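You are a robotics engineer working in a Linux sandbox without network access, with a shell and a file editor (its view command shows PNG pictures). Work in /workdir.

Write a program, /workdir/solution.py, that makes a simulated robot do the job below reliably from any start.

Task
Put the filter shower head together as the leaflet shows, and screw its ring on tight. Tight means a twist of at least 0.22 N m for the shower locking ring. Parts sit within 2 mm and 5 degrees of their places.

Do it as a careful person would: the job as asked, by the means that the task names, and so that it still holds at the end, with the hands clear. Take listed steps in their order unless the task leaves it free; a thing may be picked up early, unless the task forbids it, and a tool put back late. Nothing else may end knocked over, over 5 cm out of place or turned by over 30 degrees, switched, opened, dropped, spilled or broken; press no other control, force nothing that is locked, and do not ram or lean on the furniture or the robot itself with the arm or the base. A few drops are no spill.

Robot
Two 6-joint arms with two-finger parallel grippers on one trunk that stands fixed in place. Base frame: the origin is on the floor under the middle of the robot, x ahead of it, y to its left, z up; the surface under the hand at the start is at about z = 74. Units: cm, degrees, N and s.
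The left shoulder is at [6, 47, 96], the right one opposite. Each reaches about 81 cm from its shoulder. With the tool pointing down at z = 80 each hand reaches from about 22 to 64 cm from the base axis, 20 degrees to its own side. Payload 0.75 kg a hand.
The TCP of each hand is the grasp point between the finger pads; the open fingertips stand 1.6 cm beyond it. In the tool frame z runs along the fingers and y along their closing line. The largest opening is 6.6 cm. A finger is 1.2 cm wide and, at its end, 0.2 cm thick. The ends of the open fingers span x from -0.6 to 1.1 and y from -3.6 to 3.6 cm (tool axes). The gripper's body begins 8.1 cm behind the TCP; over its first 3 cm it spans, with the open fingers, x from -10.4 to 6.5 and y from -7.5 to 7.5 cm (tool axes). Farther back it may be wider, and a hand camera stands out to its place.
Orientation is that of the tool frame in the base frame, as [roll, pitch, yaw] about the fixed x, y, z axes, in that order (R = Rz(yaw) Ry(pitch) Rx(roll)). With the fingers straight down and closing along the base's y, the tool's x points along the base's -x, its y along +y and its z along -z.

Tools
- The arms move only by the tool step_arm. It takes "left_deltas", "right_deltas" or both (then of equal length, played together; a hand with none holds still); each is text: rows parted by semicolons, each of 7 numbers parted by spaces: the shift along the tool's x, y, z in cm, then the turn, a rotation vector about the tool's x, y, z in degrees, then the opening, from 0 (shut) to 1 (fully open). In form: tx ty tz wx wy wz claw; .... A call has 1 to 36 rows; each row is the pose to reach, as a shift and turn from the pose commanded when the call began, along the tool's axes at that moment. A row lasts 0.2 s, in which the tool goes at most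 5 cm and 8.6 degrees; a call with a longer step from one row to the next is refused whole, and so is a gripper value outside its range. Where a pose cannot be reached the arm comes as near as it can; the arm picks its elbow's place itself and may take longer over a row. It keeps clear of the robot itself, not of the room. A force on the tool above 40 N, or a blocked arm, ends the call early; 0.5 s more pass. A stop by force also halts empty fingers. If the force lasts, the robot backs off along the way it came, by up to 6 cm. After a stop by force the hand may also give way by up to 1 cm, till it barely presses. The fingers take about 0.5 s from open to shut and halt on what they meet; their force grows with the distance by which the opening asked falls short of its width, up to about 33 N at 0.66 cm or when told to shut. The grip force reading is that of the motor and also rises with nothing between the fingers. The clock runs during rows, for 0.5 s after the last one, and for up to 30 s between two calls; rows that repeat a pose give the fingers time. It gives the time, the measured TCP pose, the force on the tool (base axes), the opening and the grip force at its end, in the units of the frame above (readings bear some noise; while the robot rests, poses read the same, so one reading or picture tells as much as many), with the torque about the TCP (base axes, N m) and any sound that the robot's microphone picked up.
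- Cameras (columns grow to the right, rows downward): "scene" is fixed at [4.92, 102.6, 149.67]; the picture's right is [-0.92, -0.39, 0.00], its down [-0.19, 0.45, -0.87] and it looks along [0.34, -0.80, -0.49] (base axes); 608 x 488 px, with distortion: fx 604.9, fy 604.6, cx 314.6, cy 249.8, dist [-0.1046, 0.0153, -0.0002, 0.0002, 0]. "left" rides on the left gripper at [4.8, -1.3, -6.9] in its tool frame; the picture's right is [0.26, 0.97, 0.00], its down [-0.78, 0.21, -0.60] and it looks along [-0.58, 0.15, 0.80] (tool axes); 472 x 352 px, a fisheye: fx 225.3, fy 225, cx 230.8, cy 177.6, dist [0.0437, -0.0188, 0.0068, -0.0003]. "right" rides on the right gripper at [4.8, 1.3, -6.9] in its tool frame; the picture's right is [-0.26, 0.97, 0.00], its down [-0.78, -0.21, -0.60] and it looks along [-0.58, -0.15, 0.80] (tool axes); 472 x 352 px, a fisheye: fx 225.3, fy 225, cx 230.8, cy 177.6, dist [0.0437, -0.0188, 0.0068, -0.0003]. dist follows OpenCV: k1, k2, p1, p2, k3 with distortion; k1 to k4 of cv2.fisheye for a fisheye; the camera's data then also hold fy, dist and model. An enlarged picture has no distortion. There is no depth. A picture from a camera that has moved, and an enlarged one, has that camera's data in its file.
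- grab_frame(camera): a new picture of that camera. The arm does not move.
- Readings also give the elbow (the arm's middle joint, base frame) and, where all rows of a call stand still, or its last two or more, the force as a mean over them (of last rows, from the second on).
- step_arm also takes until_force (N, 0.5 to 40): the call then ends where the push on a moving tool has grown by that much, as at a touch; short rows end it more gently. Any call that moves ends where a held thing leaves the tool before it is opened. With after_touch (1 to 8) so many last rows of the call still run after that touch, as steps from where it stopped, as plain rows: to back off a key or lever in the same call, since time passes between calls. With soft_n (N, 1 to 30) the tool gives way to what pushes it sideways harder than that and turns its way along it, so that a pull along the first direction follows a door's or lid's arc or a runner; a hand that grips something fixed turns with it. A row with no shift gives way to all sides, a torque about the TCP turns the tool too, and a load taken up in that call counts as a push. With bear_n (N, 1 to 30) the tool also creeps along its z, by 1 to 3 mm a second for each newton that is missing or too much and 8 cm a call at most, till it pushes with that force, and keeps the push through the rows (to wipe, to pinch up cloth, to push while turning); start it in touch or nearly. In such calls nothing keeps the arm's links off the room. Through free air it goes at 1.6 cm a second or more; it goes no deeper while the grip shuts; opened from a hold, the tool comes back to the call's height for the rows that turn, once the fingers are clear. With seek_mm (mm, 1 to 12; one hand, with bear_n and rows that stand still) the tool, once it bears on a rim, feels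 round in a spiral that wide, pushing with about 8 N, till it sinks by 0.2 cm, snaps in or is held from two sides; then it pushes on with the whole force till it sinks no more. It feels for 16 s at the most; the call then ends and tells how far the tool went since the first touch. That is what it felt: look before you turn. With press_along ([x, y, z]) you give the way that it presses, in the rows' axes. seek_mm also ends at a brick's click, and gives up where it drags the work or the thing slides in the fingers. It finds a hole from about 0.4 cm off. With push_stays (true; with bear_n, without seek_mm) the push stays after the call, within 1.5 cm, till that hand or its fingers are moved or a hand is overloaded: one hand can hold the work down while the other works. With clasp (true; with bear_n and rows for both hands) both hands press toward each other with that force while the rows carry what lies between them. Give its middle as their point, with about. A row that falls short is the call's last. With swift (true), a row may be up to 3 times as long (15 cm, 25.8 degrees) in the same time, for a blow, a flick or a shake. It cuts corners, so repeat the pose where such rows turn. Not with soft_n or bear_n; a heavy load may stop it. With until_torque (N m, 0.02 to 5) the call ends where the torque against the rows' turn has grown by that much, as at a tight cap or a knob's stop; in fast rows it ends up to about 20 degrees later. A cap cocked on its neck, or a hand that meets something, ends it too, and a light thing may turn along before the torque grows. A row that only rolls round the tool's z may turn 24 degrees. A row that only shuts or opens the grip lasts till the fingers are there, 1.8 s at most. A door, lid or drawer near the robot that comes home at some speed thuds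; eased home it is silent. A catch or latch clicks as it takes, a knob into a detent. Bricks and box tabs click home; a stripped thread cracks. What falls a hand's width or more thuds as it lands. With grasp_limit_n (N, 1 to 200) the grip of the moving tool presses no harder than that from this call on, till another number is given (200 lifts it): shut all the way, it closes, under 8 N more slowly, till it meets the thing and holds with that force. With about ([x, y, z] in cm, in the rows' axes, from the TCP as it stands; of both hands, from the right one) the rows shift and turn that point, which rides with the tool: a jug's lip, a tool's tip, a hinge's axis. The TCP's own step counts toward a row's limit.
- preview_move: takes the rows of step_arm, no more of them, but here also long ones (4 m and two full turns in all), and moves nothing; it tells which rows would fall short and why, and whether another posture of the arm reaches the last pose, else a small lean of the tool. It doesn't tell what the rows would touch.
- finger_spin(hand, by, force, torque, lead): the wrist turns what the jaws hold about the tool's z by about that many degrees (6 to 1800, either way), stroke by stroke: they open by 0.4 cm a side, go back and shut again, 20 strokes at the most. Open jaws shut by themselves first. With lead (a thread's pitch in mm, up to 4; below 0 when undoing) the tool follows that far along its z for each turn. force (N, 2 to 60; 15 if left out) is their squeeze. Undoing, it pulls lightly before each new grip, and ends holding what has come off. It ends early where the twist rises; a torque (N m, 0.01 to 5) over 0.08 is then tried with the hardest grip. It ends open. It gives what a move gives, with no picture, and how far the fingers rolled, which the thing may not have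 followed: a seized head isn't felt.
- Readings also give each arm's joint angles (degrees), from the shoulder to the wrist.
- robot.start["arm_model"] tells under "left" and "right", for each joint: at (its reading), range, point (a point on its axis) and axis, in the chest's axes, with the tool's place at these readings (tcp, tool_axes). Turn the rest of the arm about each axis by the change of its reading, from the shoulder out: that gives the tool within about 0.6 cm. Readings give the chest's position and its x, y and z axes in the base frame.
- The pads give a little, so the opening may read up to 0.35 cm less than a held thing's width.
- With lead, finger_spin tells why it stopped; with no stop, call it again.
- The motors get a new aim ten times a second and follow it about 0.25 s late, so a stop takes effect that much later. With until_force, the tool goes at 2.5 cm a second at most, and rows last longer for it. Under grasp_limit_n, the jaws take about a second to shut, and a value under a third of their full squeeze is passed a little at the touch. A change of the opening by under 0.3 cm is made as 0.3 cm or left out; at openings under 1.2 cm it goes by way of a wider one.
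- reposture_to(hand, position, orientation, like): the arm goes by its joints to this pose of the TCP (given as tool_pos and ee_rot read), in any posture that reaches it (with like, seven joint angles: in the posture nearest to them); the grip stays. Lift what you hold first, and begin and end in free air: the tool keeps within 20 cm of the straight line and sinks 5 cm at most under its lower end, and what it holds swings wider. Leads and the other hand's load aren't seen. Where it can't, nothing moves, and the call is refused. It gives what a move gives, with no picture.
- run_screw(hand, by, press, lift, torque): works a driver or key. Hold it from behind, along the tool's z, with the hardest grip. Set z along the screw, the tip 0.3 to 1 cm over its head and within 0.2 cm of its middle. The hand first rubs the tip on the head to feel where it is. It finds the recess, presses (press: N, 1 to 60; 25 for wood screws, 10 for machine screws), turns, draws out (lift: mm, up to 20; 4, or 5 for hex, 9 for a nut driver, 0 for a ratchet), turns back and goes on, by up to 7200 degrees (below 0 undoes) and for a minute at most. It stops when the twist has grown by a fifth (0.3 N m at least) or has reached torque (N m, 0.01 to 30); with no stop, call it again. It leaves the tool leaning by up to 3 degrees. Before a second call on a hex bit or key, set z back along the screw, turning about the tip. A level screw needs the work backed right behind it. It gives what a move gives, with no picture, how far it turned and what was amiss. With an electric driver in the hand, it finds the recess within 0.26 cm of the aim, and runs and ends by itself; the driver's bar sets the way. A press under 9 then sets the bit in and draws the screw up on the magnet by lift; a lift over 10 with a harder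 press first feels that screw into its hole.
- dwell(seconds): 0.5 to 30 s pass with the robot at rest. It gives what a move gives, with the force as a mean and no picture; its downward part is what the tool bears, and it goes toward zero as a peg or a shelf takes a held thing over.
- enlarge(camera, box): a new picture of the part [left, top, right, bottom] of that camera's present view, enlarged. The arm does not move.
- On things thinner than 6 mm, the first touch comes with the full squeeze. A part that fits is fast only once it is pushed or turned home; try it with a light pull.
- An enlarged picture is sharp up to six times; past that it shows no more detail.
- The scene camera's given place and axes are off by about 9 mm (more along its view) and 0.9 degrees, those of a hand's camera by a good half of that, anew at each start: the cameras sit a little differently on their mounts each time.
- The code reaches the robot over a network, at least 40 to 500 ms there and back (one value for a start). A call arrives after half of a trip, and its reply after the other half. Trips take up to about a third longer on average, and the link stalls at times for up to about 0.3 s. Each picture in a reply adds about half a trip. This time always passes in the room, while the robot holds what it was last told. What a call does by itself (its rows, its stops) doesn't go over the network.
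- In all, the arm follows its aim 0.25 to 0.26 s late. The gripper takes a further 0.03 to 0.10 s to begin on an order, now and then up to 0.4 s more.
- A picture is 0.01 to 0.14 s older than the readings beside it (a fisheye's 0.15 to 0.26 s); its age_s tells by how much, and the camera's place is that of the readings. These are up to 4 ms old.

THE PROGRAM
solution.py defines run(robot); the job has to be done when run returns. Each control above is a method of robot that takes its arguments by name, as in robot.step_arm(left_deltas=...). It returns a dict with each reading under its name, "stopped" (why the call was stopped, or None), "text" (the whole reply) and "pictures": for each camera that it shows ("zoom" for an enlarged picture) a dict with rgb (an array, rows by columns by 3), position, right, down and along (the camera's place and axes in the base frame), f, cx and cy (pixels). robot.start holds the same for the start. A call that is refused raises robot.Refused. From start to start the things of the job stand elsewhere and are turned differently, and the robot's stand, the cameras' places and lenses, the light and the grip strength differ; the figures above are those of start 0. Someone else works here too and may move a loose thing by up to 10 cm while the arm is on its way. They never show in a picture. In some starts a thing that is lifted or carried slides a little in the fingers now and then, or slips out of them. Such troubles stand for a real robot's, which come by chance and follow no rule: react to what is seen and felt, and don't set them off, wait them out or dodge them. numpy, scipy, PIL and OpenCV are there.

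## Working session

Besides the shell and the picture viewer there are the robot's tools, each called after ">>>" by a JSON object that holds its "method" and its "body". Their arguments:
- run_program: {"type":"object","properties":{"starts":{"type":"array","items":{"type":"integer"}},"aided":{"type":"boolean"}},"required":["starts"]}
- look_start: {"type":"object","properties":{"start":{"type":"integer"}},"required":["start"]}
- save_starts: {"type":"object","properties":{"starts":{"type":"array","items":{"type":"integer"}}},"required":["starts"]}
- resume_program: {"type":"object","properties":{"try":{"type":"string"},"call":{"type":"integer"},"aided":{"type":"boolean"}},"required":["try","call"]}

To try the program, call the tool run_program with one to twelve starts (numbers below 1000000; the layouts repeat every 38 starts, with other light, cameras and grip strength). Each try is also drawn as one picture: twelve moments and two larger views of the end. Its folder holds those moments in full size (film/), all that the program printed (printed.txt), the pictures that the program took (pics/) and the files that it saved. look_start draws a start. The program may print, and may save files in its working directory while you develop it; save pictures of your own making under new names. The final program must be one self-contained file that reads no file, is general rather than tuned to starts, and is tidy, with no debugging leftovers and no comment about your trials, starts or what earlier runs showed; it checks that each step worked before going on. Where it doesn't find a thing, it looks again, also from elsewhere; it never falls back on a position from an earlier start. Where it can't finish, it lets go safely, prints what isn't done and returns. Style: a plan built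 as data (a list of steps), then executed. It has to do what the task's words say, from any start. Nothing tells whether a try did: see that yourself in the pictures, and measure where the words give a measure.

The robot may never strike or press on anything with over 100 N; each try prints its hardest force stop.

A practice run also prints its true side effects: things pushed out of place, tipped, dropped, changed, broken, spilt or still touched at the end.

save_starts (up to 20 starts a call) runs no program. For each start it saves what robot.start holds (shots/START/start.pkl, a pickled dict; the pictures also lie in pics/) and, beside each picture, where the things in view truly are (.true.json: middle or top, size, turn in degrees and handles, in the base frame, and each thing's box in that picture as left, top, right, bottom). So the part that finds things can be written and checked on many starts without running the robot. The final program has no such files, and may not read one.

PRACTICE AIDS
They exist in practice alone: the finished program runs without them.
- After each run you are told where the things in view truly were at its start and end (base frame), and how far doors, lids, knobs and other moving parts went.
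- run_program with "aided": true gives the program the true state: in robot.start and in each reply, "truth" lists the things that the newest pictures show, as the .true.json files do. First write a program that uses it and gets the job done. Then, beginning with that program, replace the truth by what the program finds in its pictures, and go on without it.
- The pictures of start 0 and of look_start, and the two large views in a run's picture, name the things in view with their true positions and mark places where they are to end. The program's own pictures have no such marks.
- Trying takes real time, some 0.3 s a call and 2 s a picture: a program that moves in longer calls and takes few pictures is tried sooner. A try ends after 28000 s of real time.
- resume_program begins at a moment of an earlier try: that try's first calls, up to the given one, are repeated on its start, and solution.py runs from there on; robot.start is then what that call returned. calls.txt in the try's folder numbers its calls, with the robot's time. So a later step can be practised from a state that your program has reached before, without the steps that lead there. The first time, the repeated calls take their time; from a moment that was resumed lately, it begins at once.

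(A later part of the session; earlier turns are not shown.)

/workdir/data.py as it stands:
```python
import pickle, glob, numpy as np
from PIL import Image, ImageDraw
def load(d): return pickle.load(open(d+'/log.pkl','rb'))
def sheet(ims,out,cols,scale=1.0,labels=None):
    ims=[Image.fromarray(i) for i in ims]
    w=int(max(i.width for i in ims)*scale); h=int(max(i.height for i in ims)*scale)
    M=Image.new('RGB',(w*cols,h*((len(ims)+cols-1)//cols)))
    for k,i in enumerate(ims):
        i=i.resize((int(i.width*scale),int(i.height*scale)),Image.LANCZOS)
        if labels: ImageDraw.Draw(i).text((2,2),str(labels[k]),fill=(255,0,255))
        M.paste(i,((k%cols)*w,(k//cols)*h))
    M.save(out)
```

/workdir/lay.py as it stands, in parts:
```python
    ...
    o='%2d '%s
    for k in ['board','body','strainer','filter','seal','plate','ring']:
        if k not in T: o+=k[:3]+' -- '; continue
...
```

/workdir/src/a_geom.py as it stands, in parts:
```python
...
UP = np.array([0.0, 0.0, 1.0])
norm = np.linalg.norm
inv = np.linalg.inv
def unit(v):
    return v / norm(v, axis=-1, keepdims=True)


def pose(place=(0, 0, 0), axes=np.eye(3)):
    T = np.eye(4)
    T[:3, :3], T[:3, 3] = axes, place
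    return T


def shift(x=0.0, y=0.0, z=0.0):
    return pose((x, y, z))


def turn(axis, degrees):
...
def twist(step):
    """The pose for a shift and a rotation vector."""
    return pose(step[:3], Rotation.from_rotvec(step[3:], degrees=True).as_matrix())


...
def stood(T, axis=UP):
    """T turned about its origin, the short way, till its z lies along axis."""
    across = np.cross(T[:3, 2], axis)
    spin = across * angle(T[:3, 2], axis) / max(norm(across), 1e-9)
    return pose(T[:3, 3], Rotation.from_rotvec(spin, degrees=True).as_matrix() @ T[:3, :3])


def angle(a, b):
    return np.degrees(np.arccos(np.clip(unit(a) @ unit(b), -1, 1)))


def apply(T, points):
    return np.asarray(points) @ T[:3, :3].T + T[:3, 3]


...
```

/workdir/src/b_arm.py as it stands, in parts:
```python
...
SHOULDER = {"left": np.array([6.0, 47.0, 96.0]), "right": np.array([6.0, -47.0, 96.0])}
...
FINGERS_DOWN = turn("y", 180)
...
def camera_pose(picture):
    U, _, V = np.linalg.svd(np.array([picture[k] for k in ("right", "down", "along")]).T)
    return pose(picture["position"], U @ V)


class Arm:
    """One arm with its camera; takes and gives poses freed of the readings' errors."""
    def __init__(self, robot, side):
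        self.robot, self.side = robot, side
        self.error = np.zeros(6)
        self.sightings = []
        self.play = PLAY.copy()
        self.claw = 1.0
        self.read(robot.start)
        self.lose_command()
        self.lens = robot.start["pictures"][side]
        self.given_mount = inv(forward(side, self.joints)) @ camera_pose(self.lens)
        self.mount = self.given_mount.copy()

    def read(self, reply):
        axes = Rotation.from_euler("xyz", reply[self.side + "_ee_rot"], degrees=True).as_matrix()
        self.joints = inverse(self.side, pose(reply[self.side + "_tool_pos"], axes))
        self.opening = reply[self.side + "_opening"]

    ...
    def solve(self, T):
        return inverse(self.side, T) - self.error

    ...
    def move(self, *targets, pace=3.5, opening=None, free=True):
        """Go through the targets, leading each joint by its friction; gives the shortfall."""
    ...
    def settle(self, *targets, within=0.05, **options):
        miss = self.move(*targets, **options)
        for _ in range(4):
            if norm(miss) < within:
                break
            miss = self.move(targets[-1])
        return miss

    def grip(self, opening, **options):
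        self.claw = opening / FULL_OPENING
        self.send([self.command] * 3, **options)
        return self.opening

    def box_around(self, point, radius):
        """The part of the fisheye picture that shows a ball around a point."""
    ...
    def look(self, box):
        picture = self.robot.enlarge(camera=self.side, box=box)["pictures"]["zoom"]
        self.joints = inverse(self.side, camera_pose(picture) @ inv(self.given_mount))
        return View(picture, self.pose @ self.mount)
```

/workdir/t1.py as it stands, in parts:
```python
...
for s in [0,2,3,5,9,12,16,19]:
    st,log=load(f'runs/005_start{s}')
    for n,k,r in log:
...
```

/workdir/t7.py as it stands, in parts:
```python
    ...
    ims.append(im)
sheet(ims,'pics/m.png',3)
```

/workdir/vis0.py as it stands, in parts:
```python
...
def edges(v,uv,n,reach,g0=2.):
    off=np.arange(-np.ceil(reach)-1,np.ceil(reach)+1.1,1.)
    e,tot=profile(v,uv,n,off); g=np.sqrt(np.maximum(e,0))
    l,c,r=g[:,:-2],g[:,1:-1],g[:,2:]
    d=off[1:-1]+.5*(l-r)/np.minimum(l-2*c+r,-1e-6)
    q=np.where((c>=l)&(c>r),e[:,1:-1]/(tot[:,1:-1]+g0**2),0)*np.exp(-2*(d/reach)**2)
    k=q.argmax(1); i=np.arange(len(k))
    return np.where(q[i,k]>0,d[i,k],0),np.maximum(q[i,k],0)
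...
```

```bash
cd /workdir; cat > src/c_vision.py <<'E'
# ------------------------------------------------------------------ seeing

@dataclass
class Shape:
    """A round thing; z runs along its axis, from its main top face."""
    circles: list           # sharp edges: (radius, z)
    solids: list            # what blocks the view: (inner radius, outer radius, lowest z, highest z)

    @property
    def radius(self):
        return max(solid[1] for solid in self.solids)

    @property
    def foot(self):
        return min(solid[2] for solid in self.solids)

    @property
    def top(self):
        return max(solid[3] for solid in self.solids)


SHAPES = {
    "strainer": Shape([(2.08, -0.04), (2.08, -0.42), (1.81, 0), (0.5, 1.31), (0.38, 1.45)],
                      [(0, 2.08, -0.42, -0.04), (0, 0.5, 0, 1.31), (0, 0.38, 0, 1.45)]),
    "filter": Shape([(2.08, -0.02), (2.08, -2.15), (0.7, 0.86), (0.6, 0.96), (0.69, 0)],
                    [(0, 2.08, -2.15, -0.02), (0, 0.69, 0, 0.86), (0, 0.6, 0, 0.96), (0, 2, -2.2, -2)]),
    "seal": Shape([(2.46, -0.02), (2.46, -0.2), (1.77, -0.04), (1.72, -0.62)],
                  [(1.77, 2.46, -0.2, -0.02), (1.72, 2.1, -0.62, -0.2), (1.85, 2.05, -0.8, 0)]),
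    "plate": Shape([(2.53, -0.02), (2.53, -0.28), (0.7, 0.97), (0.69, 0)],
                   [(0, 2.53, -0.28, -0.02), (0, 0.69, 0, 0.97), (0, 1.7, -0.8, -0.2)]),
    "ring": Shape([(2.07, -0.02), (2.81, 0), (2.87, -0.26), (2.85, -1.88)],
                  [(2.07, 2.81, -0.2, -0.02), (2.5, 2.85, -1.88, -0.26), (2.55, 2.8, -2.0, 0)]),
    "body": Shape([(2.12, -0.08), (2.22, 0), (2.38, 0), (2.49, -0.14), (2.81, -1.42)],
                  [(2.12, 2.49, -1.42, -0.14), (2.22, 2.38, -0.14, 0), (2.12, 2.8, -4.6, -1.42)]),
}


def finger_corners(opening, side, back=-1.0):
    """A finger as a wedge in the tool frame: four corners at its tip, four farther back."""
    tip = np.array([[0.55, 0.0, 1.6], [-0.45, 0.0, 1.6], [0.55, 0.17, 1.6], [-0.45, 0.17, 1.6]])
    flare = np.array([[0.2, 0.0, -1], [-0.33, 0.08, -1], [0.2, 0.44, -1], [-0.33, 0.44, -1]])
    return (np.vstack([tip, tip + flare * (1.6 - back)]) + (0, opening / 2, 0)) * (1, side, 1)


def gradients(image):
    return cv2.Sobel(image, -1, 1, 0, scale=1 / 8), cv2.Sobel(image, -1, 0, 1, scale=1 / 8)


def edge_tensor(image):
    """Per pixel: the edge's direction as a doubled angle (two values), and its energy."""
    gx, gy = gradients(image)
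    return np.dstack([(gx * gx - gy * gy).sum(2), 2 * (gx * gy).sum(2), (gx * gx + gy * gy).sum(2)])


def sample(image, pixels):
    grid = pixels.reshape(-1, pixels.shape[-2], 2).astype(np.float32)
    return cv2.remap(image, grid, None, cv2.INTER_LINEAR).reshape(pixels.shape[:-1] + image.shape[2:])


class View:
    """An enlarged picture and the pose of its camera."""

    def __init__(self, picture, camera):
        self.rgb, self.camera = picture["rgb"], camera
        self.f, self.middle = picture["f"], np.array([picture["cx"], picture["cy"]]) - 0.5
        lab = cv2.cvtColor(self.rgb.astype(np.float32) / 255, cv2.COLOR_RGB2Lab)
        self.lab = cv2.GaussianBlur(lab, (0, 0), 0.8)
        self.tensor = edge_tensor(self.lab * np.float32([1, 1.5, 1.5]))
        self.free = np.zeros(self.rgb.shape[:2], np.uint8)
        self.free[3:-3, 3:-3] = 1
        self.cover = []

    @property
    def eye(self):
        return self.camera[:3, 3]

    def pixels(self, points):
        v = (points - self.eye) @ self.camera[:3, :3]
        return self.f * v[..., :2] / np.maximum(v[..., 2:], 0.1) + self.middle

    def mask_fingers(self, tool, opening):
        for side in (-1, 1):
            corners = self.pixels(apply(tool, finger_corners(opening, side, -4)))
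            hull = cv2.convexHull(np.round(corners).astype(np.int32))
            cv2.fillConvexPoly(self.free, hull, 0)
            cv2.polylines(self.free, [hull], True, 0, 9)
        return self

    def hidden(self, points, shape, T):
        """Which points the shape at T hides from the camera."""
        local, eye = apply(inv(T), points), apply(inv(T), self.eye)
        slope = (eye - local)[:, :2] / (eye - local)[:, 2:]
        nearest = -(local[:, :2] * slope).sum(1) / (slope * slope).sum(1)
        out = np.zeros(len(points), bool)
        for inner, outer, bottom, top in shape.solids:
            low, high = np.maximum(bottom - local[:, 2], 0), top - local[:, 2]
            least, first, last = (norm(local[:, :2] + slope * rise[:, None], axis=1)
                                  for rise in (np.clip(nearest, low, high), low, high))
            out |= (high > low + 0.004) & (least < outer - 0.004) & (np.maximum(first, last) > inner + 0.004)
        return out

    def outline(self, shape, T, count=72):
        """Points on the edges that the camera can see, and the edges' directions there."""
        points, along = [], []
        for radius, z in shape.circles:
            a = np.linspace(0, 2 * np.pi, count if radius > 1.2 else count // 2, endpoint=False)
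            points.append(np.c_[radius * np.cos(a), radius * np.sin(a), 0 * a + z])
            along.append(np.c_[-np.sin(a), np.cos(a), 0 * a])
        points, along = apply(T, np.vstack(points)), np.vstack(along) @ T[:3, :3].T
        seen = ~np.any([self.hidden(points, *thing) for thing in [(shape, T)] + self.cover], axis=0)
        return points[seen], along[seen]

    def nearest_edges(self, points, along, reach):
        """For each point: its normal in the picture, the way to the best edge, and how good that is."""
        at = self.pixels(points)
        normal = unit(self.pixels(points + 0.01 * along) - at)[:, ::-1] * (1, -1)
        offsets = np.arange(-reach - 1.0, reach + 2.0)
        line = at[:, None] + normal[:, None] * offsets[:, None]
        tensor = sample(self.tensor, line)
        nx, ny = normal.T[:, :, None]
        energy = np.maximum(tensor[..., 0] * (nx * nx - ny * ny) + tensor[..., 1] * 2 * nx * ny, 0)
        before, here, after = (np.sqrt(energy[:, i:len(offsets) - 2 + i]) for i in range(3))
        way = offsets[1:-1] + 0.5 * (before - after) / np.minimum(before - 2 * here + after, -1e-6)
        way = np.clip(way, -2 * reach, 2 * reach)
        worth = energy[:, 1:-1] / (tensor[:, 1:-1, 2] + 4) * np.exp(-2 * (way / reach) ** 2)
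        worth *= (here >= before) & (here > after) & (sample(self.free, line)[:, 1:-1] > 0)
        best = np.arange(len(points)), worth.argmax(1)
        return normal, way[best], worth[best]

    def snap(self, edges, T, reaches, stiffness, upright=0.0):
        """Move T till edges(T) lie on the picture's edges; gives it and the share that match."""
        score = 0.0
        for reach in reaches:
            points, along = edges(T)
            free = sample(self.free, self.pixels(points)[None])[0] > 0 if len(points) else []
            if np.sum(free) < 20:
                return T, 0.0
            points, along = points[free], along[free]
            normal, way, worth = self.nearest_edges(points, along, reach)
            at, lever = self.pixels(points), np.radians(points - T[:3, 3])
            moves = list(np.eye(3)) + [np.cross(axis, lever) for axis in np.eye(3)]
            A = np.array([((self.pixels(points + 1e-3 * m) - at) * normal).sum(1) / 1e-3 for m in moves])
            lean = np.r_[0, 0, 0, np.degrees(np.cross(T[:3, 2], UP))]
            pull = upright * np.array([0, 0, 0, 1, 1, 0])
            step = np.linalg.solve((A * worth) @ A.T + np.diag(stiffness + pull), (A * worth) @ way + pull * lean)
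            T = pose(T[:3, 3] + step[:3], twist(step)[:3, :3] @ T[:3, :3])
            score = worth.mean()
        return T, score

    def scan(self, shape, guess, spread, depths, tilts):
        """Poses around the guess, best first, by sliding the outline over the picture's edges."""
        cell, ray, distance = 0.08, unit(guess[:3, 3] - self.eye), norm(guess[:3, 3] - self.eye)
        plane = stood(pose(guess[:3, 3]), -ray)
        half, whole = int(3.4 / cell), int((3.4 + spread) / cell)
        x, y = np.meshgrid(*[np.arange(-whole, whole + 1) * cell] * 2)
        grid = self.pixels(apply(plane, np.dstack([x, y, 0 * x])))
        soft = cv2.GaussianBlur(self.lab, (0, 0), 0.4 * cell * self.f / distance)
        tensor = edge_tensor(sample(soft, grid) * np.float32([1, 1.5, 1.5]))
        field = tensor[..., :2] / (tensor[..., 2:] + 16) * sample(self.free, grid)[..., None]

        def flat(points):
            way = points - self.eye
            return way @ plane[:3, :2] / (way @ ray)[:, None] * distance / cell

        found = []
        leans = [turn("z", a) @ turn("x", t) @ turn("z", -a) for t in tilts for a in range(0, 360, 45)]
        for T in [guess] + [guess @ lean for lean in leans]:
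            points, along = self.outline(shape, T, 120)
            for depth in depths if len(points) else ():
                at = flat(points + depth * ray)
                tx, ty = unit(flat(points + depth * ray + 0.01 * along) - at).T
                column, row = np.clip(np.round(at).astype(int) + half, 0, 2 * half).T
                stencil = np.zeros((2 * half + 1, 2 * half + 1, 2), np.float32)
                np.add.at(stencil, (row, column), np.c_[ty * ty - tx * tx, -2 * tx * ty])
                _, score, _, peak = cv2.minMaxLoc(cv2.matchTemplate(field, stencil, cv2.TM_CCORR))
                spot = apply(plane, np.r_[np.add(peak, half - whole) * cell, 0])
                place = self.eye + (spot - self.eye) * (1 + depth / distance)
                found.append((score / len(points), pose(place, T[:3, :3])))
        return [T for _, T in sorted(found, key=lambda entry: -entry[0])]

    def locate(self, shape, guess, spread=0.8, depths=(-0.6, 0, 0.6), tilts=(), upright=0.0):
        """The shape's pose near the guess, and the share of its edges that the picture shows."""
        stiffness = np.array([5, 5, 5, 0.002, 0.002, 0.002])
        fits = [self.snap(lambda T: self.outline(shape, T), start, (6, 5, 4, 3, 3, 2, 2, 2), stiffness, upright)
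                for start in self.scan(shape, guess, spread, depths, tilts)[:3]]
        return max(fits, key=lambda fit: fit[1], default=(guess, 0.0))


E
cat > src/z_dev.py <<'E'

# ======== development only
import pickle, time, traceback
class Recorder:
    def __init__(s, robot):
        s._r = robot; s.start = robot.start; s.log = []; s.notes = []; s.clock = 0
    def __getattr__(s, name):
        def call(**k):
            r = getattr(s._r, name)(**k)
            s.log.append((name, k, r)); s.clock = r.get('clock', s.clock)
            return r
        return call
    def note(s, kind, **k):
        s.notes.append((len(s.log) - 1, kind, k))
    def save(s):
        pickle.dump((s.start, s.log), open('log.pkl', 'wb'))
        pickle.dump(s.notes, open('notes.pkl', 'wb'))
def truth(rec):
    th = {t['name'].split()[-1]: t for t in rec.start['truth']}
    out = {}
    for k in SHAPES:
        if k not in th: continue
        t = th[k]; s = SHAPES[k]; T = pose(t['centre']) @ shift(z=-(s.top + s.foot) / 2)
        if k == 'body': T = T @ turn('z', t['yaw']) @ shift(7.6)
        out[k] = T
    return out
E
cat > x1.py <<'E'
def run(robot):
    rec = Recorder(robot)
    try:
        W = truth(rec)
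        arms = {s: Arm(rec, s) for s in ('left', 'right')}
        arms['left'].move(shift(28, 36, 100) @ FINGERS_DOWN)
        for side in ('right', 'left'):
            a = arms[side]
            name = min(['plate', 'filter', 'ring', 'strainer'], key=lambda k: abs(norm(W[k][:2, 3] - SHOULDER[side][:2]) - 48) + (k == 'ring') * 8)
            T = W[name]; b = np.degrees(np.arctan2(*(T[:3, 3] - SHOULDER[side])[1::-1]))
            def over(spin, h): return pose(T[:3, 3]) @ shift(z=h) @ turn('z', b + spin) @ FINGERS_DOWN
            a.move(over(0, 14), over(0, 11))
            v = a.look(a.box_around(T[:3, 3], 7)).mask_fingers(a.pose, a.opening)
            T, q = v.locate(SHAPES[name], T, 3, (-1.2, 0, 1.2), (15, 30))
            rec.note('fit', side=side, name=name, T=T, q=q, camera=v.camera, joints=a.joints)
            for h in (8, 5.5):
                m = a.settle(over(0, h)); rec.note('miss', m=m, play=a.play.copy())
                v = a.look(a.box_around(T[:3, 3], 4)).mask_fingers(a.pose, a.opening)
                T, q = v.locate(SHAPES[name], T)
                rec.note('fit', side=side, name=name, T=T, q=q, camera=v.camera, joints=a.joints)
            for spin, op in ((0, 6.6), (0, 3), (0, 1.2), (-60, 6.6), (-120, 6.6), (60, 6.6), (120, 6.6)):
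                a.move(over(spin, 5.5), opening=op); a.grip(op)
                v = a.look([110, 40, 350, 230]).mask_fingers(a.pose, a.opening)
                T2, q = v.locate(SHAPES[name], T, 1.8)
                rec.note('spin', side=side, name=name, T=T2, q=q, camera=v.camera, joints=a.joints, opening=a.opening)
            a.move(over(0, 15), shift(28, 36 if side == 'left' else -36, 100) @ FINGERS_DOWN)
    except Exception:
        print(traceback.format_exc()[-900:])
    rec.save()
E
cat src/a_geom.py src/b_arm.py src/c_vision.py src/z_dev.py x1.py > solution.py
cat > dev.py <<'E'
import glob,pickle
for _f in sorted(glob.glob('/workdir/src/[a-y]_*.py')): exec(open(_f).read())
from data import load,sheet
np.set_printoptions(suppress=True,linewidth=170,precision=2)
def notes(d): return pickle.load(open(d+'/notes.pkl','rb'))
def draw(v,shape,T,size=360,crop=3.8,im=None):
    P,_=v.outline(shape,T,60); c=v.pixels(T[:3,3]); h=crop*v.f/((T[:3,3]-v.eye)@v.camera[:3,2]); k=size/2/h
    M=np.array([[k,0,size/2-k*c[0]],[0,k,size/2-k*c[1]]])
    im=cv2.warpAffine(v.rgb,M,(size,size),flags=cv2.INTER_CUBIC)
    fr=cv2.warpAffine(v.free,M,(size,size)); im[fr==0]=im[fr==0]//2+np.uint8([0,0,70])
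    for u in v.pixels(P)*k+M[:,2]: cv2.circle(im,(int(u[0]*16),int(u[1]*16)),13,(255,0,255),-1,cv2.LINE_AA,4)
    return im
E
python3 - <<'E'
from dev import *
import time
ims=[];lab=[]
for s in (0,19):
    st,log=load(f'runs/005_start{s}')
    th={t['name'].split()[-1]:t for t in st['truth']}
    for n,k,r in log:
        if 'what' in k:
            name=k['what'].replace('cup','body'); p=r['pictures']['zoom']; v=View(p,camera_pose(p))
            tt={t['name'].split()[-1]:t for t in r['truth']}.get(name,th[name]); sh=SHAPES[name]
            T=pose(tt['centre'])@shift(z=-(sh.top+sh.foot)/2)
            if name=='body': T=T@turn('z',tt['yaw'])@shift(7.6)
            t=time.time(); T,q=v.locate(sh,T,3,(-1.2,0,1.2),(15,30)); print(name,round(q,2),T[:3,3],angle(T[:3,2],UP).round(1),round(time.time()-t,2))
            ims.append(draw(v,sh,T,240)); lab.append(name)
sheet(ims,'pics/m.png',6,1,lab)
E
```

```text
filter 0.75 [59.42 15.18 76.29] 1.6 0.25
plate 0.68 [31.43  3.07 74.38] 33.0 0.23
body 0.4 [46.84  6.69 78.63] 8.6 0.25
strainer 0.52 [ 59.88 -11.21  74.98] 3.9 0.23
seal 0.79 [ 48.94 -16.53  75.21] 21.5 0.22
ring 0.57 [39.92 -1.39 76.92] 3.6 0.22
filter 0.76 [56.24 13.69 77.21] 0.7 0.23
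body 0.39 [49.81 -8.09 78.62] 33.8 0.29
strainer 0.76 [ 38.35 -23.31  74.6 ] 27.1 0.24
seal 0.8 [ 31.48 -14.42  75.64] 29.0 0.23
plate 0.72 [ 54.05 -14.73  75.22] 2.3 0.22
ring 0.68 [40.25 -9.48 77.12] 1.6 0.2
```

View /workdir/pics/m.png

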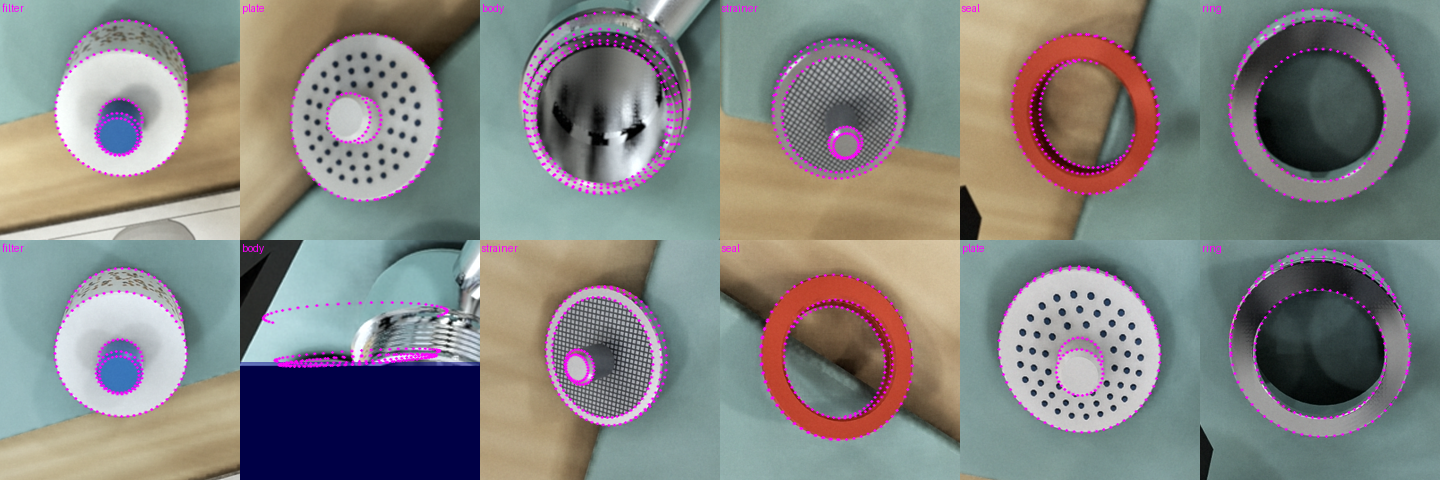

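>>> {"method": "run_program", "body": {"starts": [1,6,10,17], "aided": true}}

```text
start 1: the program ran to its end; ended at 91 s after 73 calls; force stops 0; side effects: none; picture: runs/007_start1/film.png
truly, at the start (base frame, cm): hand shower body middle [37.4, 15.7, 77.5], turned -63.0 degrees; mesh strainer middle [51.4, 7.2, 76.1], turned 19.0 degrees; bead filter middle [50.0, 28.7, 76.8], turned -77.0 degrees; shower seal middle [33.5, -14.3, 75.2], turned 80.0 degrees; spray plate middle [47.2, -8.0, 76.1], turned 110.0 degrees; shower locking ring middle [33.5, 1.2, 76.2], turned -88.0 degrees; green work board middle [39.8, 8.9, 74.6], turned -88.0 degrees; shower head leaflet middle [70.8, 6.9, 87.3], turned -99.0 degrees
truly, at the end (base frame, cm): hand shower body middle [37.4, 15.7, 77.5], turned -63.0 degrees; mesh strainer middle [51.4, 7.2, 76.1], turned 19.0 degrees; bead filter middle [50.0, 28.7, 76.8], turned -77.0 degrees; shower seal middle [33.5, -14.3, 75.2], turned 80.0 degrees; spray plate middle [47.2, -8.0, 76.1], turned 110.0 degrees; shower locking ring middle [33.5, 1.2, 76.2], turned -88.0 degrees; green work board middle [39.8, 8.9, 74.6], turned -88.0 degrees

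start 6: the program ran to its end; ended at 62 s after 49 calls; force stops 1, the hardest at 40 N; side effects: none; picture: runs/007_start6/film.png
truly, at the start (base frame, cm): hand shower body middle [39.1, 9.9, 77.5], turned -15.0 degrees; mesh strainer middle [42.2, -14.7, 76.1], turned -142.0 degrees; bead filter middle [56.7, 10.0, 76.8], turned -153.0 degrees; shower seal middle [44.4, -28.3, 74.4], turned -7.0 degrees; spray plate middle [31.4, -8.5, 75.7], turned 36.0 degrees; shower locking ring middle [39.7, -5.3, 76.2], turned -89.0 degrees; green work board middle [46.0, 2.4, 74.6], turned -89.0 degrees; shower head leaflet middle [75.0, 0.3, 87.3], turned -96.0 degrees
truly, at the end (base frame, cm): hand shower body middle [39.1, 9.9, 77.5], turned -15.0 degrees; mesh strainer middle [42.2, -14.7, 76.1], turned -142.0 degrees; bead filter middle [56.7, 10.0, 76.8], turned -153.0 degrees; shower seal middle [44.4, -28.3, 74.4], turned -7.0 degrees; spray plate middle [31.4, -8.5, 75.7], turned 36.0 degrees; shower locking ring middle [39.7, -5.3, 76.2], turned -89.0 degrees; green work board middle [46.0, 2.4, 74.6], turned -89.0 degrees; shower head leaflet middle [75.0, 0.3, 87.3], turned -96.0 degrees
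Traceback (most recent call last):
  File "solution.py", line 478, in run
    m = a.settle(over(0, h)); rec.note('miss', m=m, play=a.play.copy())
  File "solution.py", line 223, in settle
    miss = self.move(targets[-1])
  File "solution.py", line 211, in move
    raise Trouble(f"the {self.side} arm was stopped: {stopped}")
<run_path>.Trouble: the left arm was stopped: stopped in row 2 (left hand): the force on the tool passed its limit at 40 N (the readings are from after the stop); the commanded pose is now the measured one

start 10: the program ran to its end; ended at 102 s after 70 calls; force stops 0; side effects: none; picture: runs/007_start10/film.png
truly, at the start (base frame, cm): hand shower body middle [35.9, 7.4, 77.5], turned 2.0 degrees; mesh strainer middle [36.9, -18.3, 76.1], turned -36.0 degrees; bead filter middle [52.8, -2.8, 76.8], turned 57.0 degrees; shower seal middle [53.7, -10.3, 75.6], turned -12.0 degrees; spray plate middle [35.0, 16.7, 76.1], turned -111.0 degrees; shower locking ring middle [43.7, -5.7, 76.2], turned -91.0 degrees; green work board middle [40.3, 3.2, 74.6], turned -89.0 degrees; shower head leaflet middle [69.8, 8.7, 87.3], turned -90.0 degrees
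truly, at the end (base frame, cm): hand shower body middle [35.9, 7.4, 77.5], turned 2.0 degrees; mesh strainer middle [36.9, -18.3, 76.1], turned -36.0 degrees; bead filter middle [52.8, -2.8, 76.8], turned 57.0 degrees; shower seal middle [53.7, -10.3, 75.6], turned -12.0 degrees; spray plate middle [35.0, 16.7, 76.1], turned -111.0 degrees; shower locking ring middle [43.7, -5.7, 76.2], turned -91.0 degrees; boat funnel middle [39.5, 63.5, 76.2], turned -90.0 degrees; boat funnel middle [39.5, 69.0, 76.2], turned -90.0 degrees; green work board middle [40.3, 3.2, 74.6], turned -89.0 degrees; funnel crown middle [31.5, 71.1, 74.6], turned -90.0 degrees

start 17: the program ran to its end; ended at 82 s after 67 calls; force stops 0; side effects: none; picture: runs/007_start17/film.png
truly, at the start (base frame, cm): hand shower body middle [31.5, 11.6, 77.5], turned -63.0 degrees; mesh strainer middle [20.1, 3.8, 76.1], turned 1.0 degrees; bead filter middle [43.0, 20.9, 76.8], turned -17.0 degrees; shower seal middle [46.7, 11.6, 75.6], turned 130.0 degrees; spray plate middle [46.7, -12.3, 76.1], turned -95.0 degrees; shower locking ring middle [29.6, -4.7, 76.2], turned 74.0 degrees; shower head leaflet middle [62.6, 8.6, 87.3], turned -88.0 degrees; green work board middle [33.9, 4.8, 74.6], turned -88.0 degrees
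truly, at the end (base frame, cm): hand shower body middle [31.5, 11.6, 77.5], turned -63.0 degrees; mesh strainer middle [20.1, 3.8, 76.1], turned 1.0 degrees; bead filter middle [43.0, 20.9, 76.8], turned -17.0 degrees; shower seal middle [46.7, 11.6, 75.6], turned 130.0 degrees; spray plate middle [46.7, -12.3, 76.1], turned -95.0 degrees; shower locking ring middle [29.6, -4.7, 76.2], turned 74.0 degrees; green work board middle [33.9, 4.8, 74.6], turned -88.0 degrees; shower head leaflet middle [62.6, 8.6, 87.3], turned -88.0 degrees
Traceback (most recent call last):
  File "solution.py", line 483, in run
    a.move(over(spin, 5.5), opening=op); a.grip(op)
    ~~~~~~^^^^^^^^^^^^^^^^^^^^^^^^^^^^^
  File "solution.py", line 211, in move
    raise Trouble(f"the {self.side} arm was stopped: {stopped}")
<run_path>.Trouble: the left arm was stopped: stopped in row 3 (left hand): the arm was blocked (hand on the robot's body); the commanded pose is now the measured one
```

View /workdir/runs/007_start17/film.png

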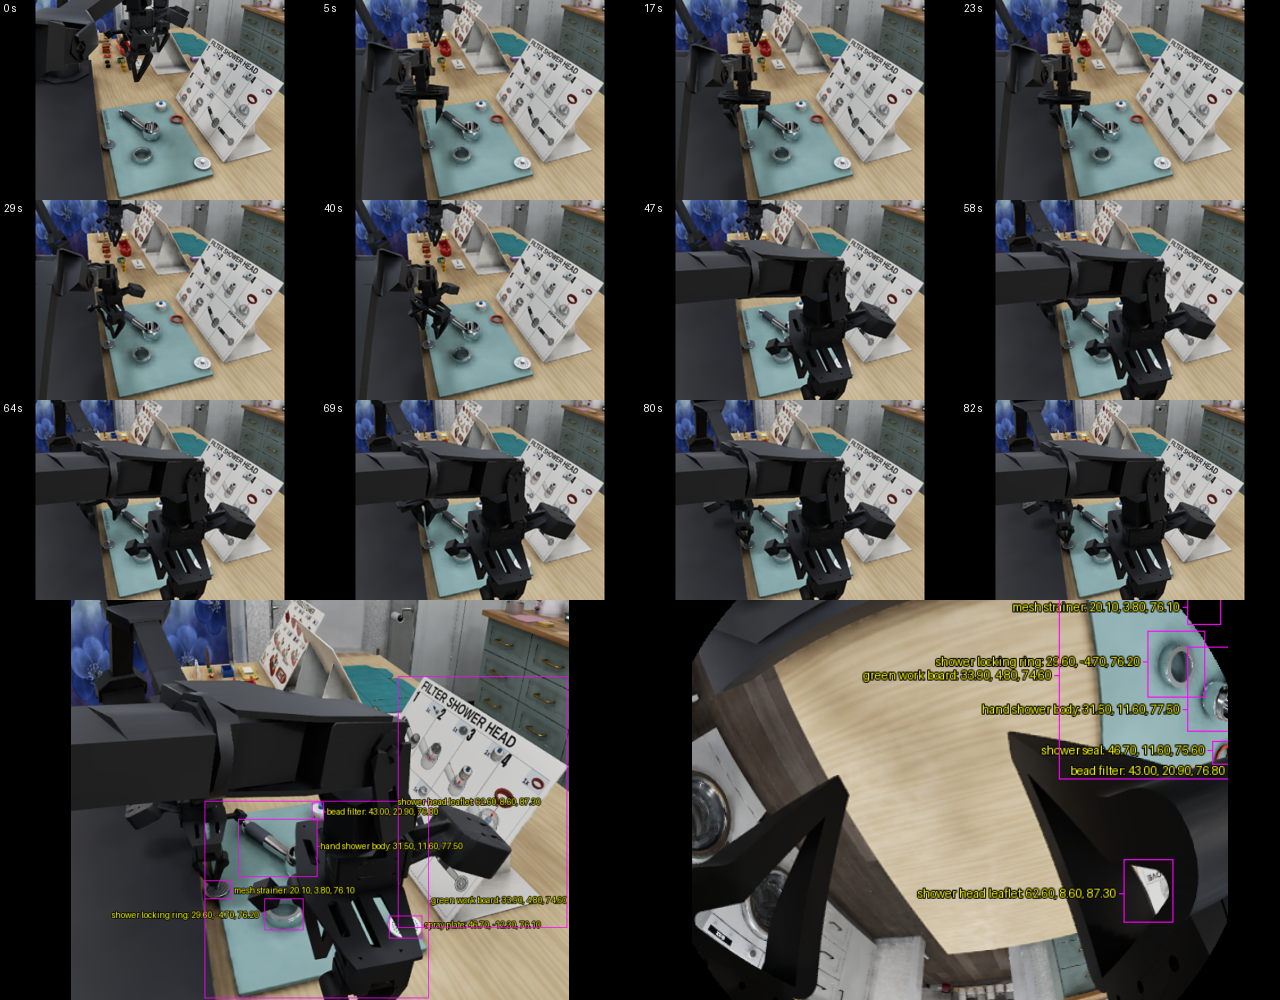

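```bash
cd /workdir; python3 - <<'E'
from dev import *
for s in (1,6,10,17):
    st,log=load(f'runs/007_start{s}'); print('start',s)
    for i,kind,k in notes(f'runs/007_start{s}'):
        if kind=='miss': print('   miss',k['m'],k['play'],log[i][2]['clock'])
        else: print(i,kind,k['side'],k['name'],round(k['q'],2),k['T'][:3,3],np.degrees(k['T'][:2,2]),k['joints'].round(0))
    if s in(6,17): print(log[-1][2]['text'][:700])
E
```

```text
start 1
2 fit right plate 0.76 [46.72 -8.56 76.18] [1.04 2.25] [43. 51. 46.  0. 83.  0.]
   miss [-0.02 -0.04 -0.14] [0.16 1.13 0.24 0.09 0.22 0.15] 9.7
8 fit right plate 0.74 [46.78 -8.45 76.23] [1.33 2.29] [43. 50. 53.  0. 77. -0.]
   miss [-0.12 -0.1  -0.08] [0.1  1.2  0.21 0.04 0.17 0.09] 14.6
14 fit right plate 0.74 [46.84 -8.34 76.25] [1.27 2.21] [43. 52. 54. -0. 74.  0.]
17 spin right plate 0.73 [46.88 -8.34 76.25] [1.04 2.06] [44. 52. 53.  0. 75. -0.]
20 spin right plate 0.73 [46.85 -8.33 76.24] [1.09 2.2 ] [44. 52. 53.  0. 74.  0.]
23 spin right plate 0.71 [46.84 -8.35 76.25] [0.97 2.07] [43. 52. 53. -0. 75. -0.]
26 spin right plate 0.75 [47.07 -8.13 76.2 ] [1.11 1.81] [43. 52. 54. -0. 75. 60.]
29 spin right plate 0.7 [47.4  -8.24 76.22] [0.88 1.6 ] [ 44.  52.  53.  -0.  75. 120.]
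32 spin right plate 0.77 [46.92 -8.66 76.23] [0.72 1.95] [ 43.  52.  53.  -0.  75. -60.]
35 spin right plate 0.73 [47.16 -8.77 76.24] [0.83 1.88] [  44.   52.   54.   -0.   74. -120.]
38 fit left filter 0.74 [49.02 27.99 78.06] [2.04 3.16] [-23.  30.  82.   0.  69.  -0.]
   miss [-0.03  0.02 -0.07] [0.1  1.03 0.46 0.14 0.24 0.26] 55.2
44 fit left filter 0.76 [49.1  28.14 78.  ] [2.   2.97] [-24.  30.  86.   0.  64.  -1.]
   miss [-0.    0.01 -0.02] [0.09 0.93 0.25 0.1  0.16 0.27] 60.1
50 fit left filter 0.79 [49.23 28.33 78.01] [1.92 2.96] [-24.  32.  88.  -0.  60.  -1.]
53 spin left filter 0.78 [49.25 28.32 78.05] [1.95 2.88] [-23.  32.  88.  -0.  60.  -1.]
56 spin left filter 0.77 [49.22 28.3  78.07] [1.92 2.95] [-23.  32.  87.  -0.  61.  -1.]
59 spin left filter 0.72 [49.24 28.32 78.05] [1.95 2.92] [-23.  32.  88.  -0.  60.  -1.]
62 spin left filter 0.74 [49.23 28.77 78.06] [1.83 3.11] [-24.  32.  87.   0.  61.  59.]
65 spin left filter 0.73 [49.64 29.   78.08] [2.12 3.51] [-23.  32.  87.  -0.  61. 119.]
68 spin left filter 0.79 [49.59 28.07 78.04] [2.21 2.93] [-24.  32.  88.   0.  60. -60.]
71 spin left filter 0.77 [49.99 28.31 78.05] [2.25 3.13] [ -23.   32.   87.   -0.   61. -121.]
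start 6
2 fit right strainer 0.54 [ 42.02 -15.51  74.56] [0.75 1.34] [42. 32. 81.  0. 67.  0.]
   miss [0.07 0.05 0.03] [0.16 1.1  0.4  0.04 0.1  0.09] 10.5
8 fit right strainer 0.62 [ 42.07 -15.37  74.8 ] [1.2  1.34] [41. 34. 85.  0. 61. -0.]
   miss [-0.03 -0.08  0.03] [0.12 1.31 0.7  0.04 0.28 0.09] 15.9
14 fit right strainer 0.63 [ 42.13 -15.37  74.79] [1.24 1.28] [41. 37. 86. -0. 58. -0.]
17 spin right strainer 0.62 [ 42.18 -15.33  74.77] [0.97 1.07] [41. 37. 86. -0. 57. -0.]
20 spin right strainer 0.6 [ 42.16 -15.34  74.76] [1.14 0.95] [41. 37. 86.  1. 57. -1.]
23 spin right strainer 0.53 [ 42.17 -15.36  74.81] [0.94 1.31] [41. 37. 85.  0. 58. -1.]
26 spin right strainer 0.66 [ 42.12 -15.25  74.74] [0.89 1.39] [41. 37. 85. -0. 57. 59.]
29 spin right strainer 0.64 [ 42.15 -15.13  74.78] [1.06 1.56] [ 41.  36.  86.   0.  57. 119.]
32 spin right strainer 0.6 [ 42.3  -15.38  74.79] [1.12 0.99] [ 42.  37.  86.  -0.  57. -60.]
35 spin right strainer 0.67 [ 42.31 -15.19  74.66] [1.96 1.05] [  41.   37.   86.    0.   57. -121.]
38 fit left plate 0.7 [30.47 -8.3  75.58] [-25.68   2.16] [-65.  69.  12.  -0. 101.   1.]
   miss [ 0.36 -0.8   1.95] [0.13 2.1  0.84 0.08 0.42 0.19] 57.9
44 fit left plate 0.69 [30.77 -8.04 76.06] [-26.08   1.46] [-66.  69.  20.  -0.  92.  -1.]
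clock: 61.8
left_tool_pos: [30.75, -8.23, 82.99]
left_ee_rot: [-179.9, 1.4, 114.5]
left_contact_force: [3.6, -7.7, 1.8]
left_torque: [0.21, 0.15, 0.02]
left_opening: 6.61
left_grip_force: 0.1
left_joint angles: [65.8, 68.4, 0.0, 18.7, 0.1, 91.5, 0.3]
left_elbow: [18.32, 19.51, 101.5]
right_tool_pos: [27.91, -36.34, 100.62]
right_ee_rot: [179.4, 0.8, 179.8]
right_contact_force: [-1.6, -0.4, -1.0]
right_torque: [-0.02, -0.18, 0.0]
right_opening: 6.61
right_grip_force: 0.0
right_joint angles: [25.8, -21.5, 0.0, 122.1, 0.2, 78.4, 25.9]
right_elbow: [1.11, -49.39, 126.09]
left joints allow a turn about the tool's z of: [170.0, -170.0]
chest position: [0.01, -0.01, 96.0]
chest axes: [[1.0, 0.0, 0.
start 10
2 fit right strainer 0.53 [ 37.18 -17.22  75.07] [-1.97 -1.6 ] [ 43.  21. 100.   0.  59.  -0.]
   miss [-0.02  0.05  0.01] [0.13 1.04 0.41 0.14 0.1  0.14] 11.4
8 fit right strainer 0.51 [ 37.09 -17.29  75.07] [-1.84 -1.26] [44. 26. 99. -0. 55.  1.]
   miss [ 0.11  0.1  -0.02] [0.17 1.06 0.45 0.04 0.21 0.13] 17.8
14 fit right strainer 0.51 [ 36.97 -17.36  75.27] [-1.35 -1.42] [ 44.  29. 100.  -0.  51.   1.]
17 spin right strainer 0.54 [ 37.   -17.33  75.19] [-2.02 -1.6 ] [ 44.  28. 101.  -0.  51.   1.]
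20 spin right strainer 0.54 [ 37.02 -17.3   75.17] [-1.82 -1.79] [ 44.  28. 100.  -0.  51.   1.]
23 spin right strainer 0.52 [ 37.02 -17.32  75.21] [-2.29 -1.88] [ 44.  28. 101.   0.  51.   1.]
26 spin right strainer 0.69 [ 37.46 -17.68  75.22] [-2.67 -0.56] [ 44.  28. 101.  -0.  51.  61.]
29 spin right strainer 0.57 [ 37.37 -18.21  75.19] [-2.27  0.09] [ 44.  28. 100.  -0.  51. 121.]
32 spin right strainer 0.58 [ 36.5  -17.51  75.17] [-0.82 -1.41] [ 44.  28. 101.   0.  51. -59.]
35 spin right strainer 0.62 [ 36.41 -18.07  75.19] [-0.74 -0.79] [  44.   28.  100.   -0.   51. -119.]
38 fit left plate 0.73 [34.57 17.89 76.67] [-0.39 -2.09] [-46.  21. 100.   0.  60.  -0.]
   miss [-0.01  0.01 -0.04] [0.15 1.01 0.35 0.1  0.1  0.13] 63.0
44 fit left plate 0.64 [34.55 17.82 76.68] [-0.2  -2.21] [-46.  21. 104.   0.  55.   0.]
   miss [0.01 0.03 0.02] [0.18 0.96 0.3  0.04 0.1  0.15] 65.7
47 fit left plate 0.68 [34.52 17.7  76.67] [-0.16 -2.08] [-46.  24. 105.  -0.  51.   0.]
50 spin left plate 0.67 [34.53 17.72 76.66] [-0.37 -1.91] [-46.  24. 105.  -0.  51.   0.]
53 spin left plate 0.61 [34.56 17.69 76.63] [-0.4  -1.68] [-46.  24. 105.   0.  51.   0.]
56 spin left plate 0.57 [34.54 17.66 76.66] [-0.61 -2.02] [-46.  24. 105.   0.  51.   0.]
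59 spin left plate 0.7 [35.27 18.05 76.64] [-0.15 -1.6 ] [-46.  24. 105.  -0.  51.  60.]
62 spin left plate 0.71 [35.97 17.59 76.67] [-0.16 -1.73] [-46.  24. 105.   0.  51. 120.]
65 spin left plate 0.76 [34.45 16.88 76.66] [-0.63 -2.46] [-46.  24. 105.   0.  52. -60.]
68 spin left plate 0.75 [35.1  16.39 76.65] [-0.05 -2.23] [ -46.   23.  106.   -0.   50. -119.]
start 17
2 fit right strainer 0.54 [21.17  3.57 75.71] [-1.31 -0.76] [75. 41. 66. -0. 74.  0.]
   miss [ 0.79 -0.05 -0.98] [0.3  2.1  0.84 0.16 0.42 0.36] 11.2
8 fit right strainer 0.57 [21.15  3.55 75.74] [-1.2 -0.7] [74. 42. 67. -0. 72. -0.]
   miss [ 0.77 -0.03 -3.38] [0.3  2.1  0.84 0.16 0.42 0.36] 16.7
14 fit right strainer 0.57 [21.15  3.55 75.72] [-1.23 -0.77] [74. 42. 67. -0. 72. -0.]
17 spin right strainer 0.62 [21.16  3.57 75.68] [-1.57 -1.28] [74. 42. 67. -0. 72. -0.]
20 spin right strainer 0.61 [21.15  3.57 75.68] [-1.41 -1.19] [74. 42. 67. -0. 72. -0.]
23 spin right strainer 0.55 [21.07  3.5  75.76] [-1.1  -0.89] [73. 44. 69. -0. 67. -1.]
26 spin right strainer 0.52 [19.98  3.03 75.68] [-1.38 -0.48] [73. 44. 68.  0. 66. 59.]
29 spin right strainer 0.67 [19.43  3.24 75.72] [-1.48 -0.29] [74. 44. 70. -0. 66. 89.]
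32 spin right strainer 0.38 [20.37  3.02 75.72] [-1.35 -0.73] [73. 44. 69.  0. 66. 40.]
35 spin right strainer 0.37 [20.37  3.02 75.69] [-1.47 -0.65] [73. 44. 69.  0. 66. 40.]
38 fit left strainer 0.77 [19.95  3.84 74.99] [-1.61 -0.82] [-72.  27.  91.   0.  63.   0.]
   miss [-0.11 -0.34 -2.03] [0.15 1.05 0.42 0.08 0.21 0.18] 55.6
44 fit left strainer 0.72 [19.92  3.85 75.06] [-1.48 -1.11] [-72.  28.  91.   0.  62.   0.]
   miss [-0.1  -0.4  -4.37] [0.15 1.05 0.42 0.08 0.21 0.18] 61.0
50 fit left strainer 0.72 [19.9   3.87 75.07] [-1.48 -1.11] [-72.  28.  91.   0.  62.   0.]
53 spin left strainer 0.83 [19.93  3.84 75.  ] [-1.73 -0.56] [-72.  28.  91.   0.  62.   0.]
56 spin left strainer 0.81 [19.89  3.81 75.05] [-1.66 -0.8 ] [-72.  28.  92.   0.  62.  -0.]
59 spin left strainer 0.79 [19.9   3.81 75.07] [-1.67 -0.69] [-72.  29.  92.   0.  60.   0.]
62 spin left strainer 0.76 [19.97  4.23 74.99] [-1.6  -0.59] [-71.  29.  92.   0.  56.  31.]
65 spin left strainer 0.61 [20.5   4.58 75.11] [-0.84 -1.82] [-72.  33.  94.   1.  54. 118.]
clock: 81.8
left_tool_pos: [19.66, 4.83, 79.64]
left_ee_rot: [-177.8, 0.8, -6.1]
left_contact_force: [-2.0, 4.0, 0.0]
left_torque: [-0.22, -0.14, -0.02]
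left_opening: 6.59
left_grip_force: 0.0
left_joint angles: [72.2, 33.1, 0.0, 94.5, -0.3, 54.7, -113.9]
left_elbow: [12.51, 26.7, 117.89]
right_tool_pos: [27.57, -36.32, 99.08]
right_ee_rot: [-179.7, 0.0, 179.5]
right_contact_force: [0.6, -0.2, -0.6]
right_torque: [-0.03, 0.05, 0.01]
right_opening: 6.59
right_grip_force: 0.0
right_joint angles: [26.5, -20.7, 0.0, 124.4, -0.3, 76.4, 27.1]
right_elbow: [1.5, -49.3, 126.2]
left joints allow a turn about the tool's z of: [0.0, -10.0]
chest position: [-0.01, 0.0, 96.0]
chest axes: [[1.0, 0.0, 0.0]
```

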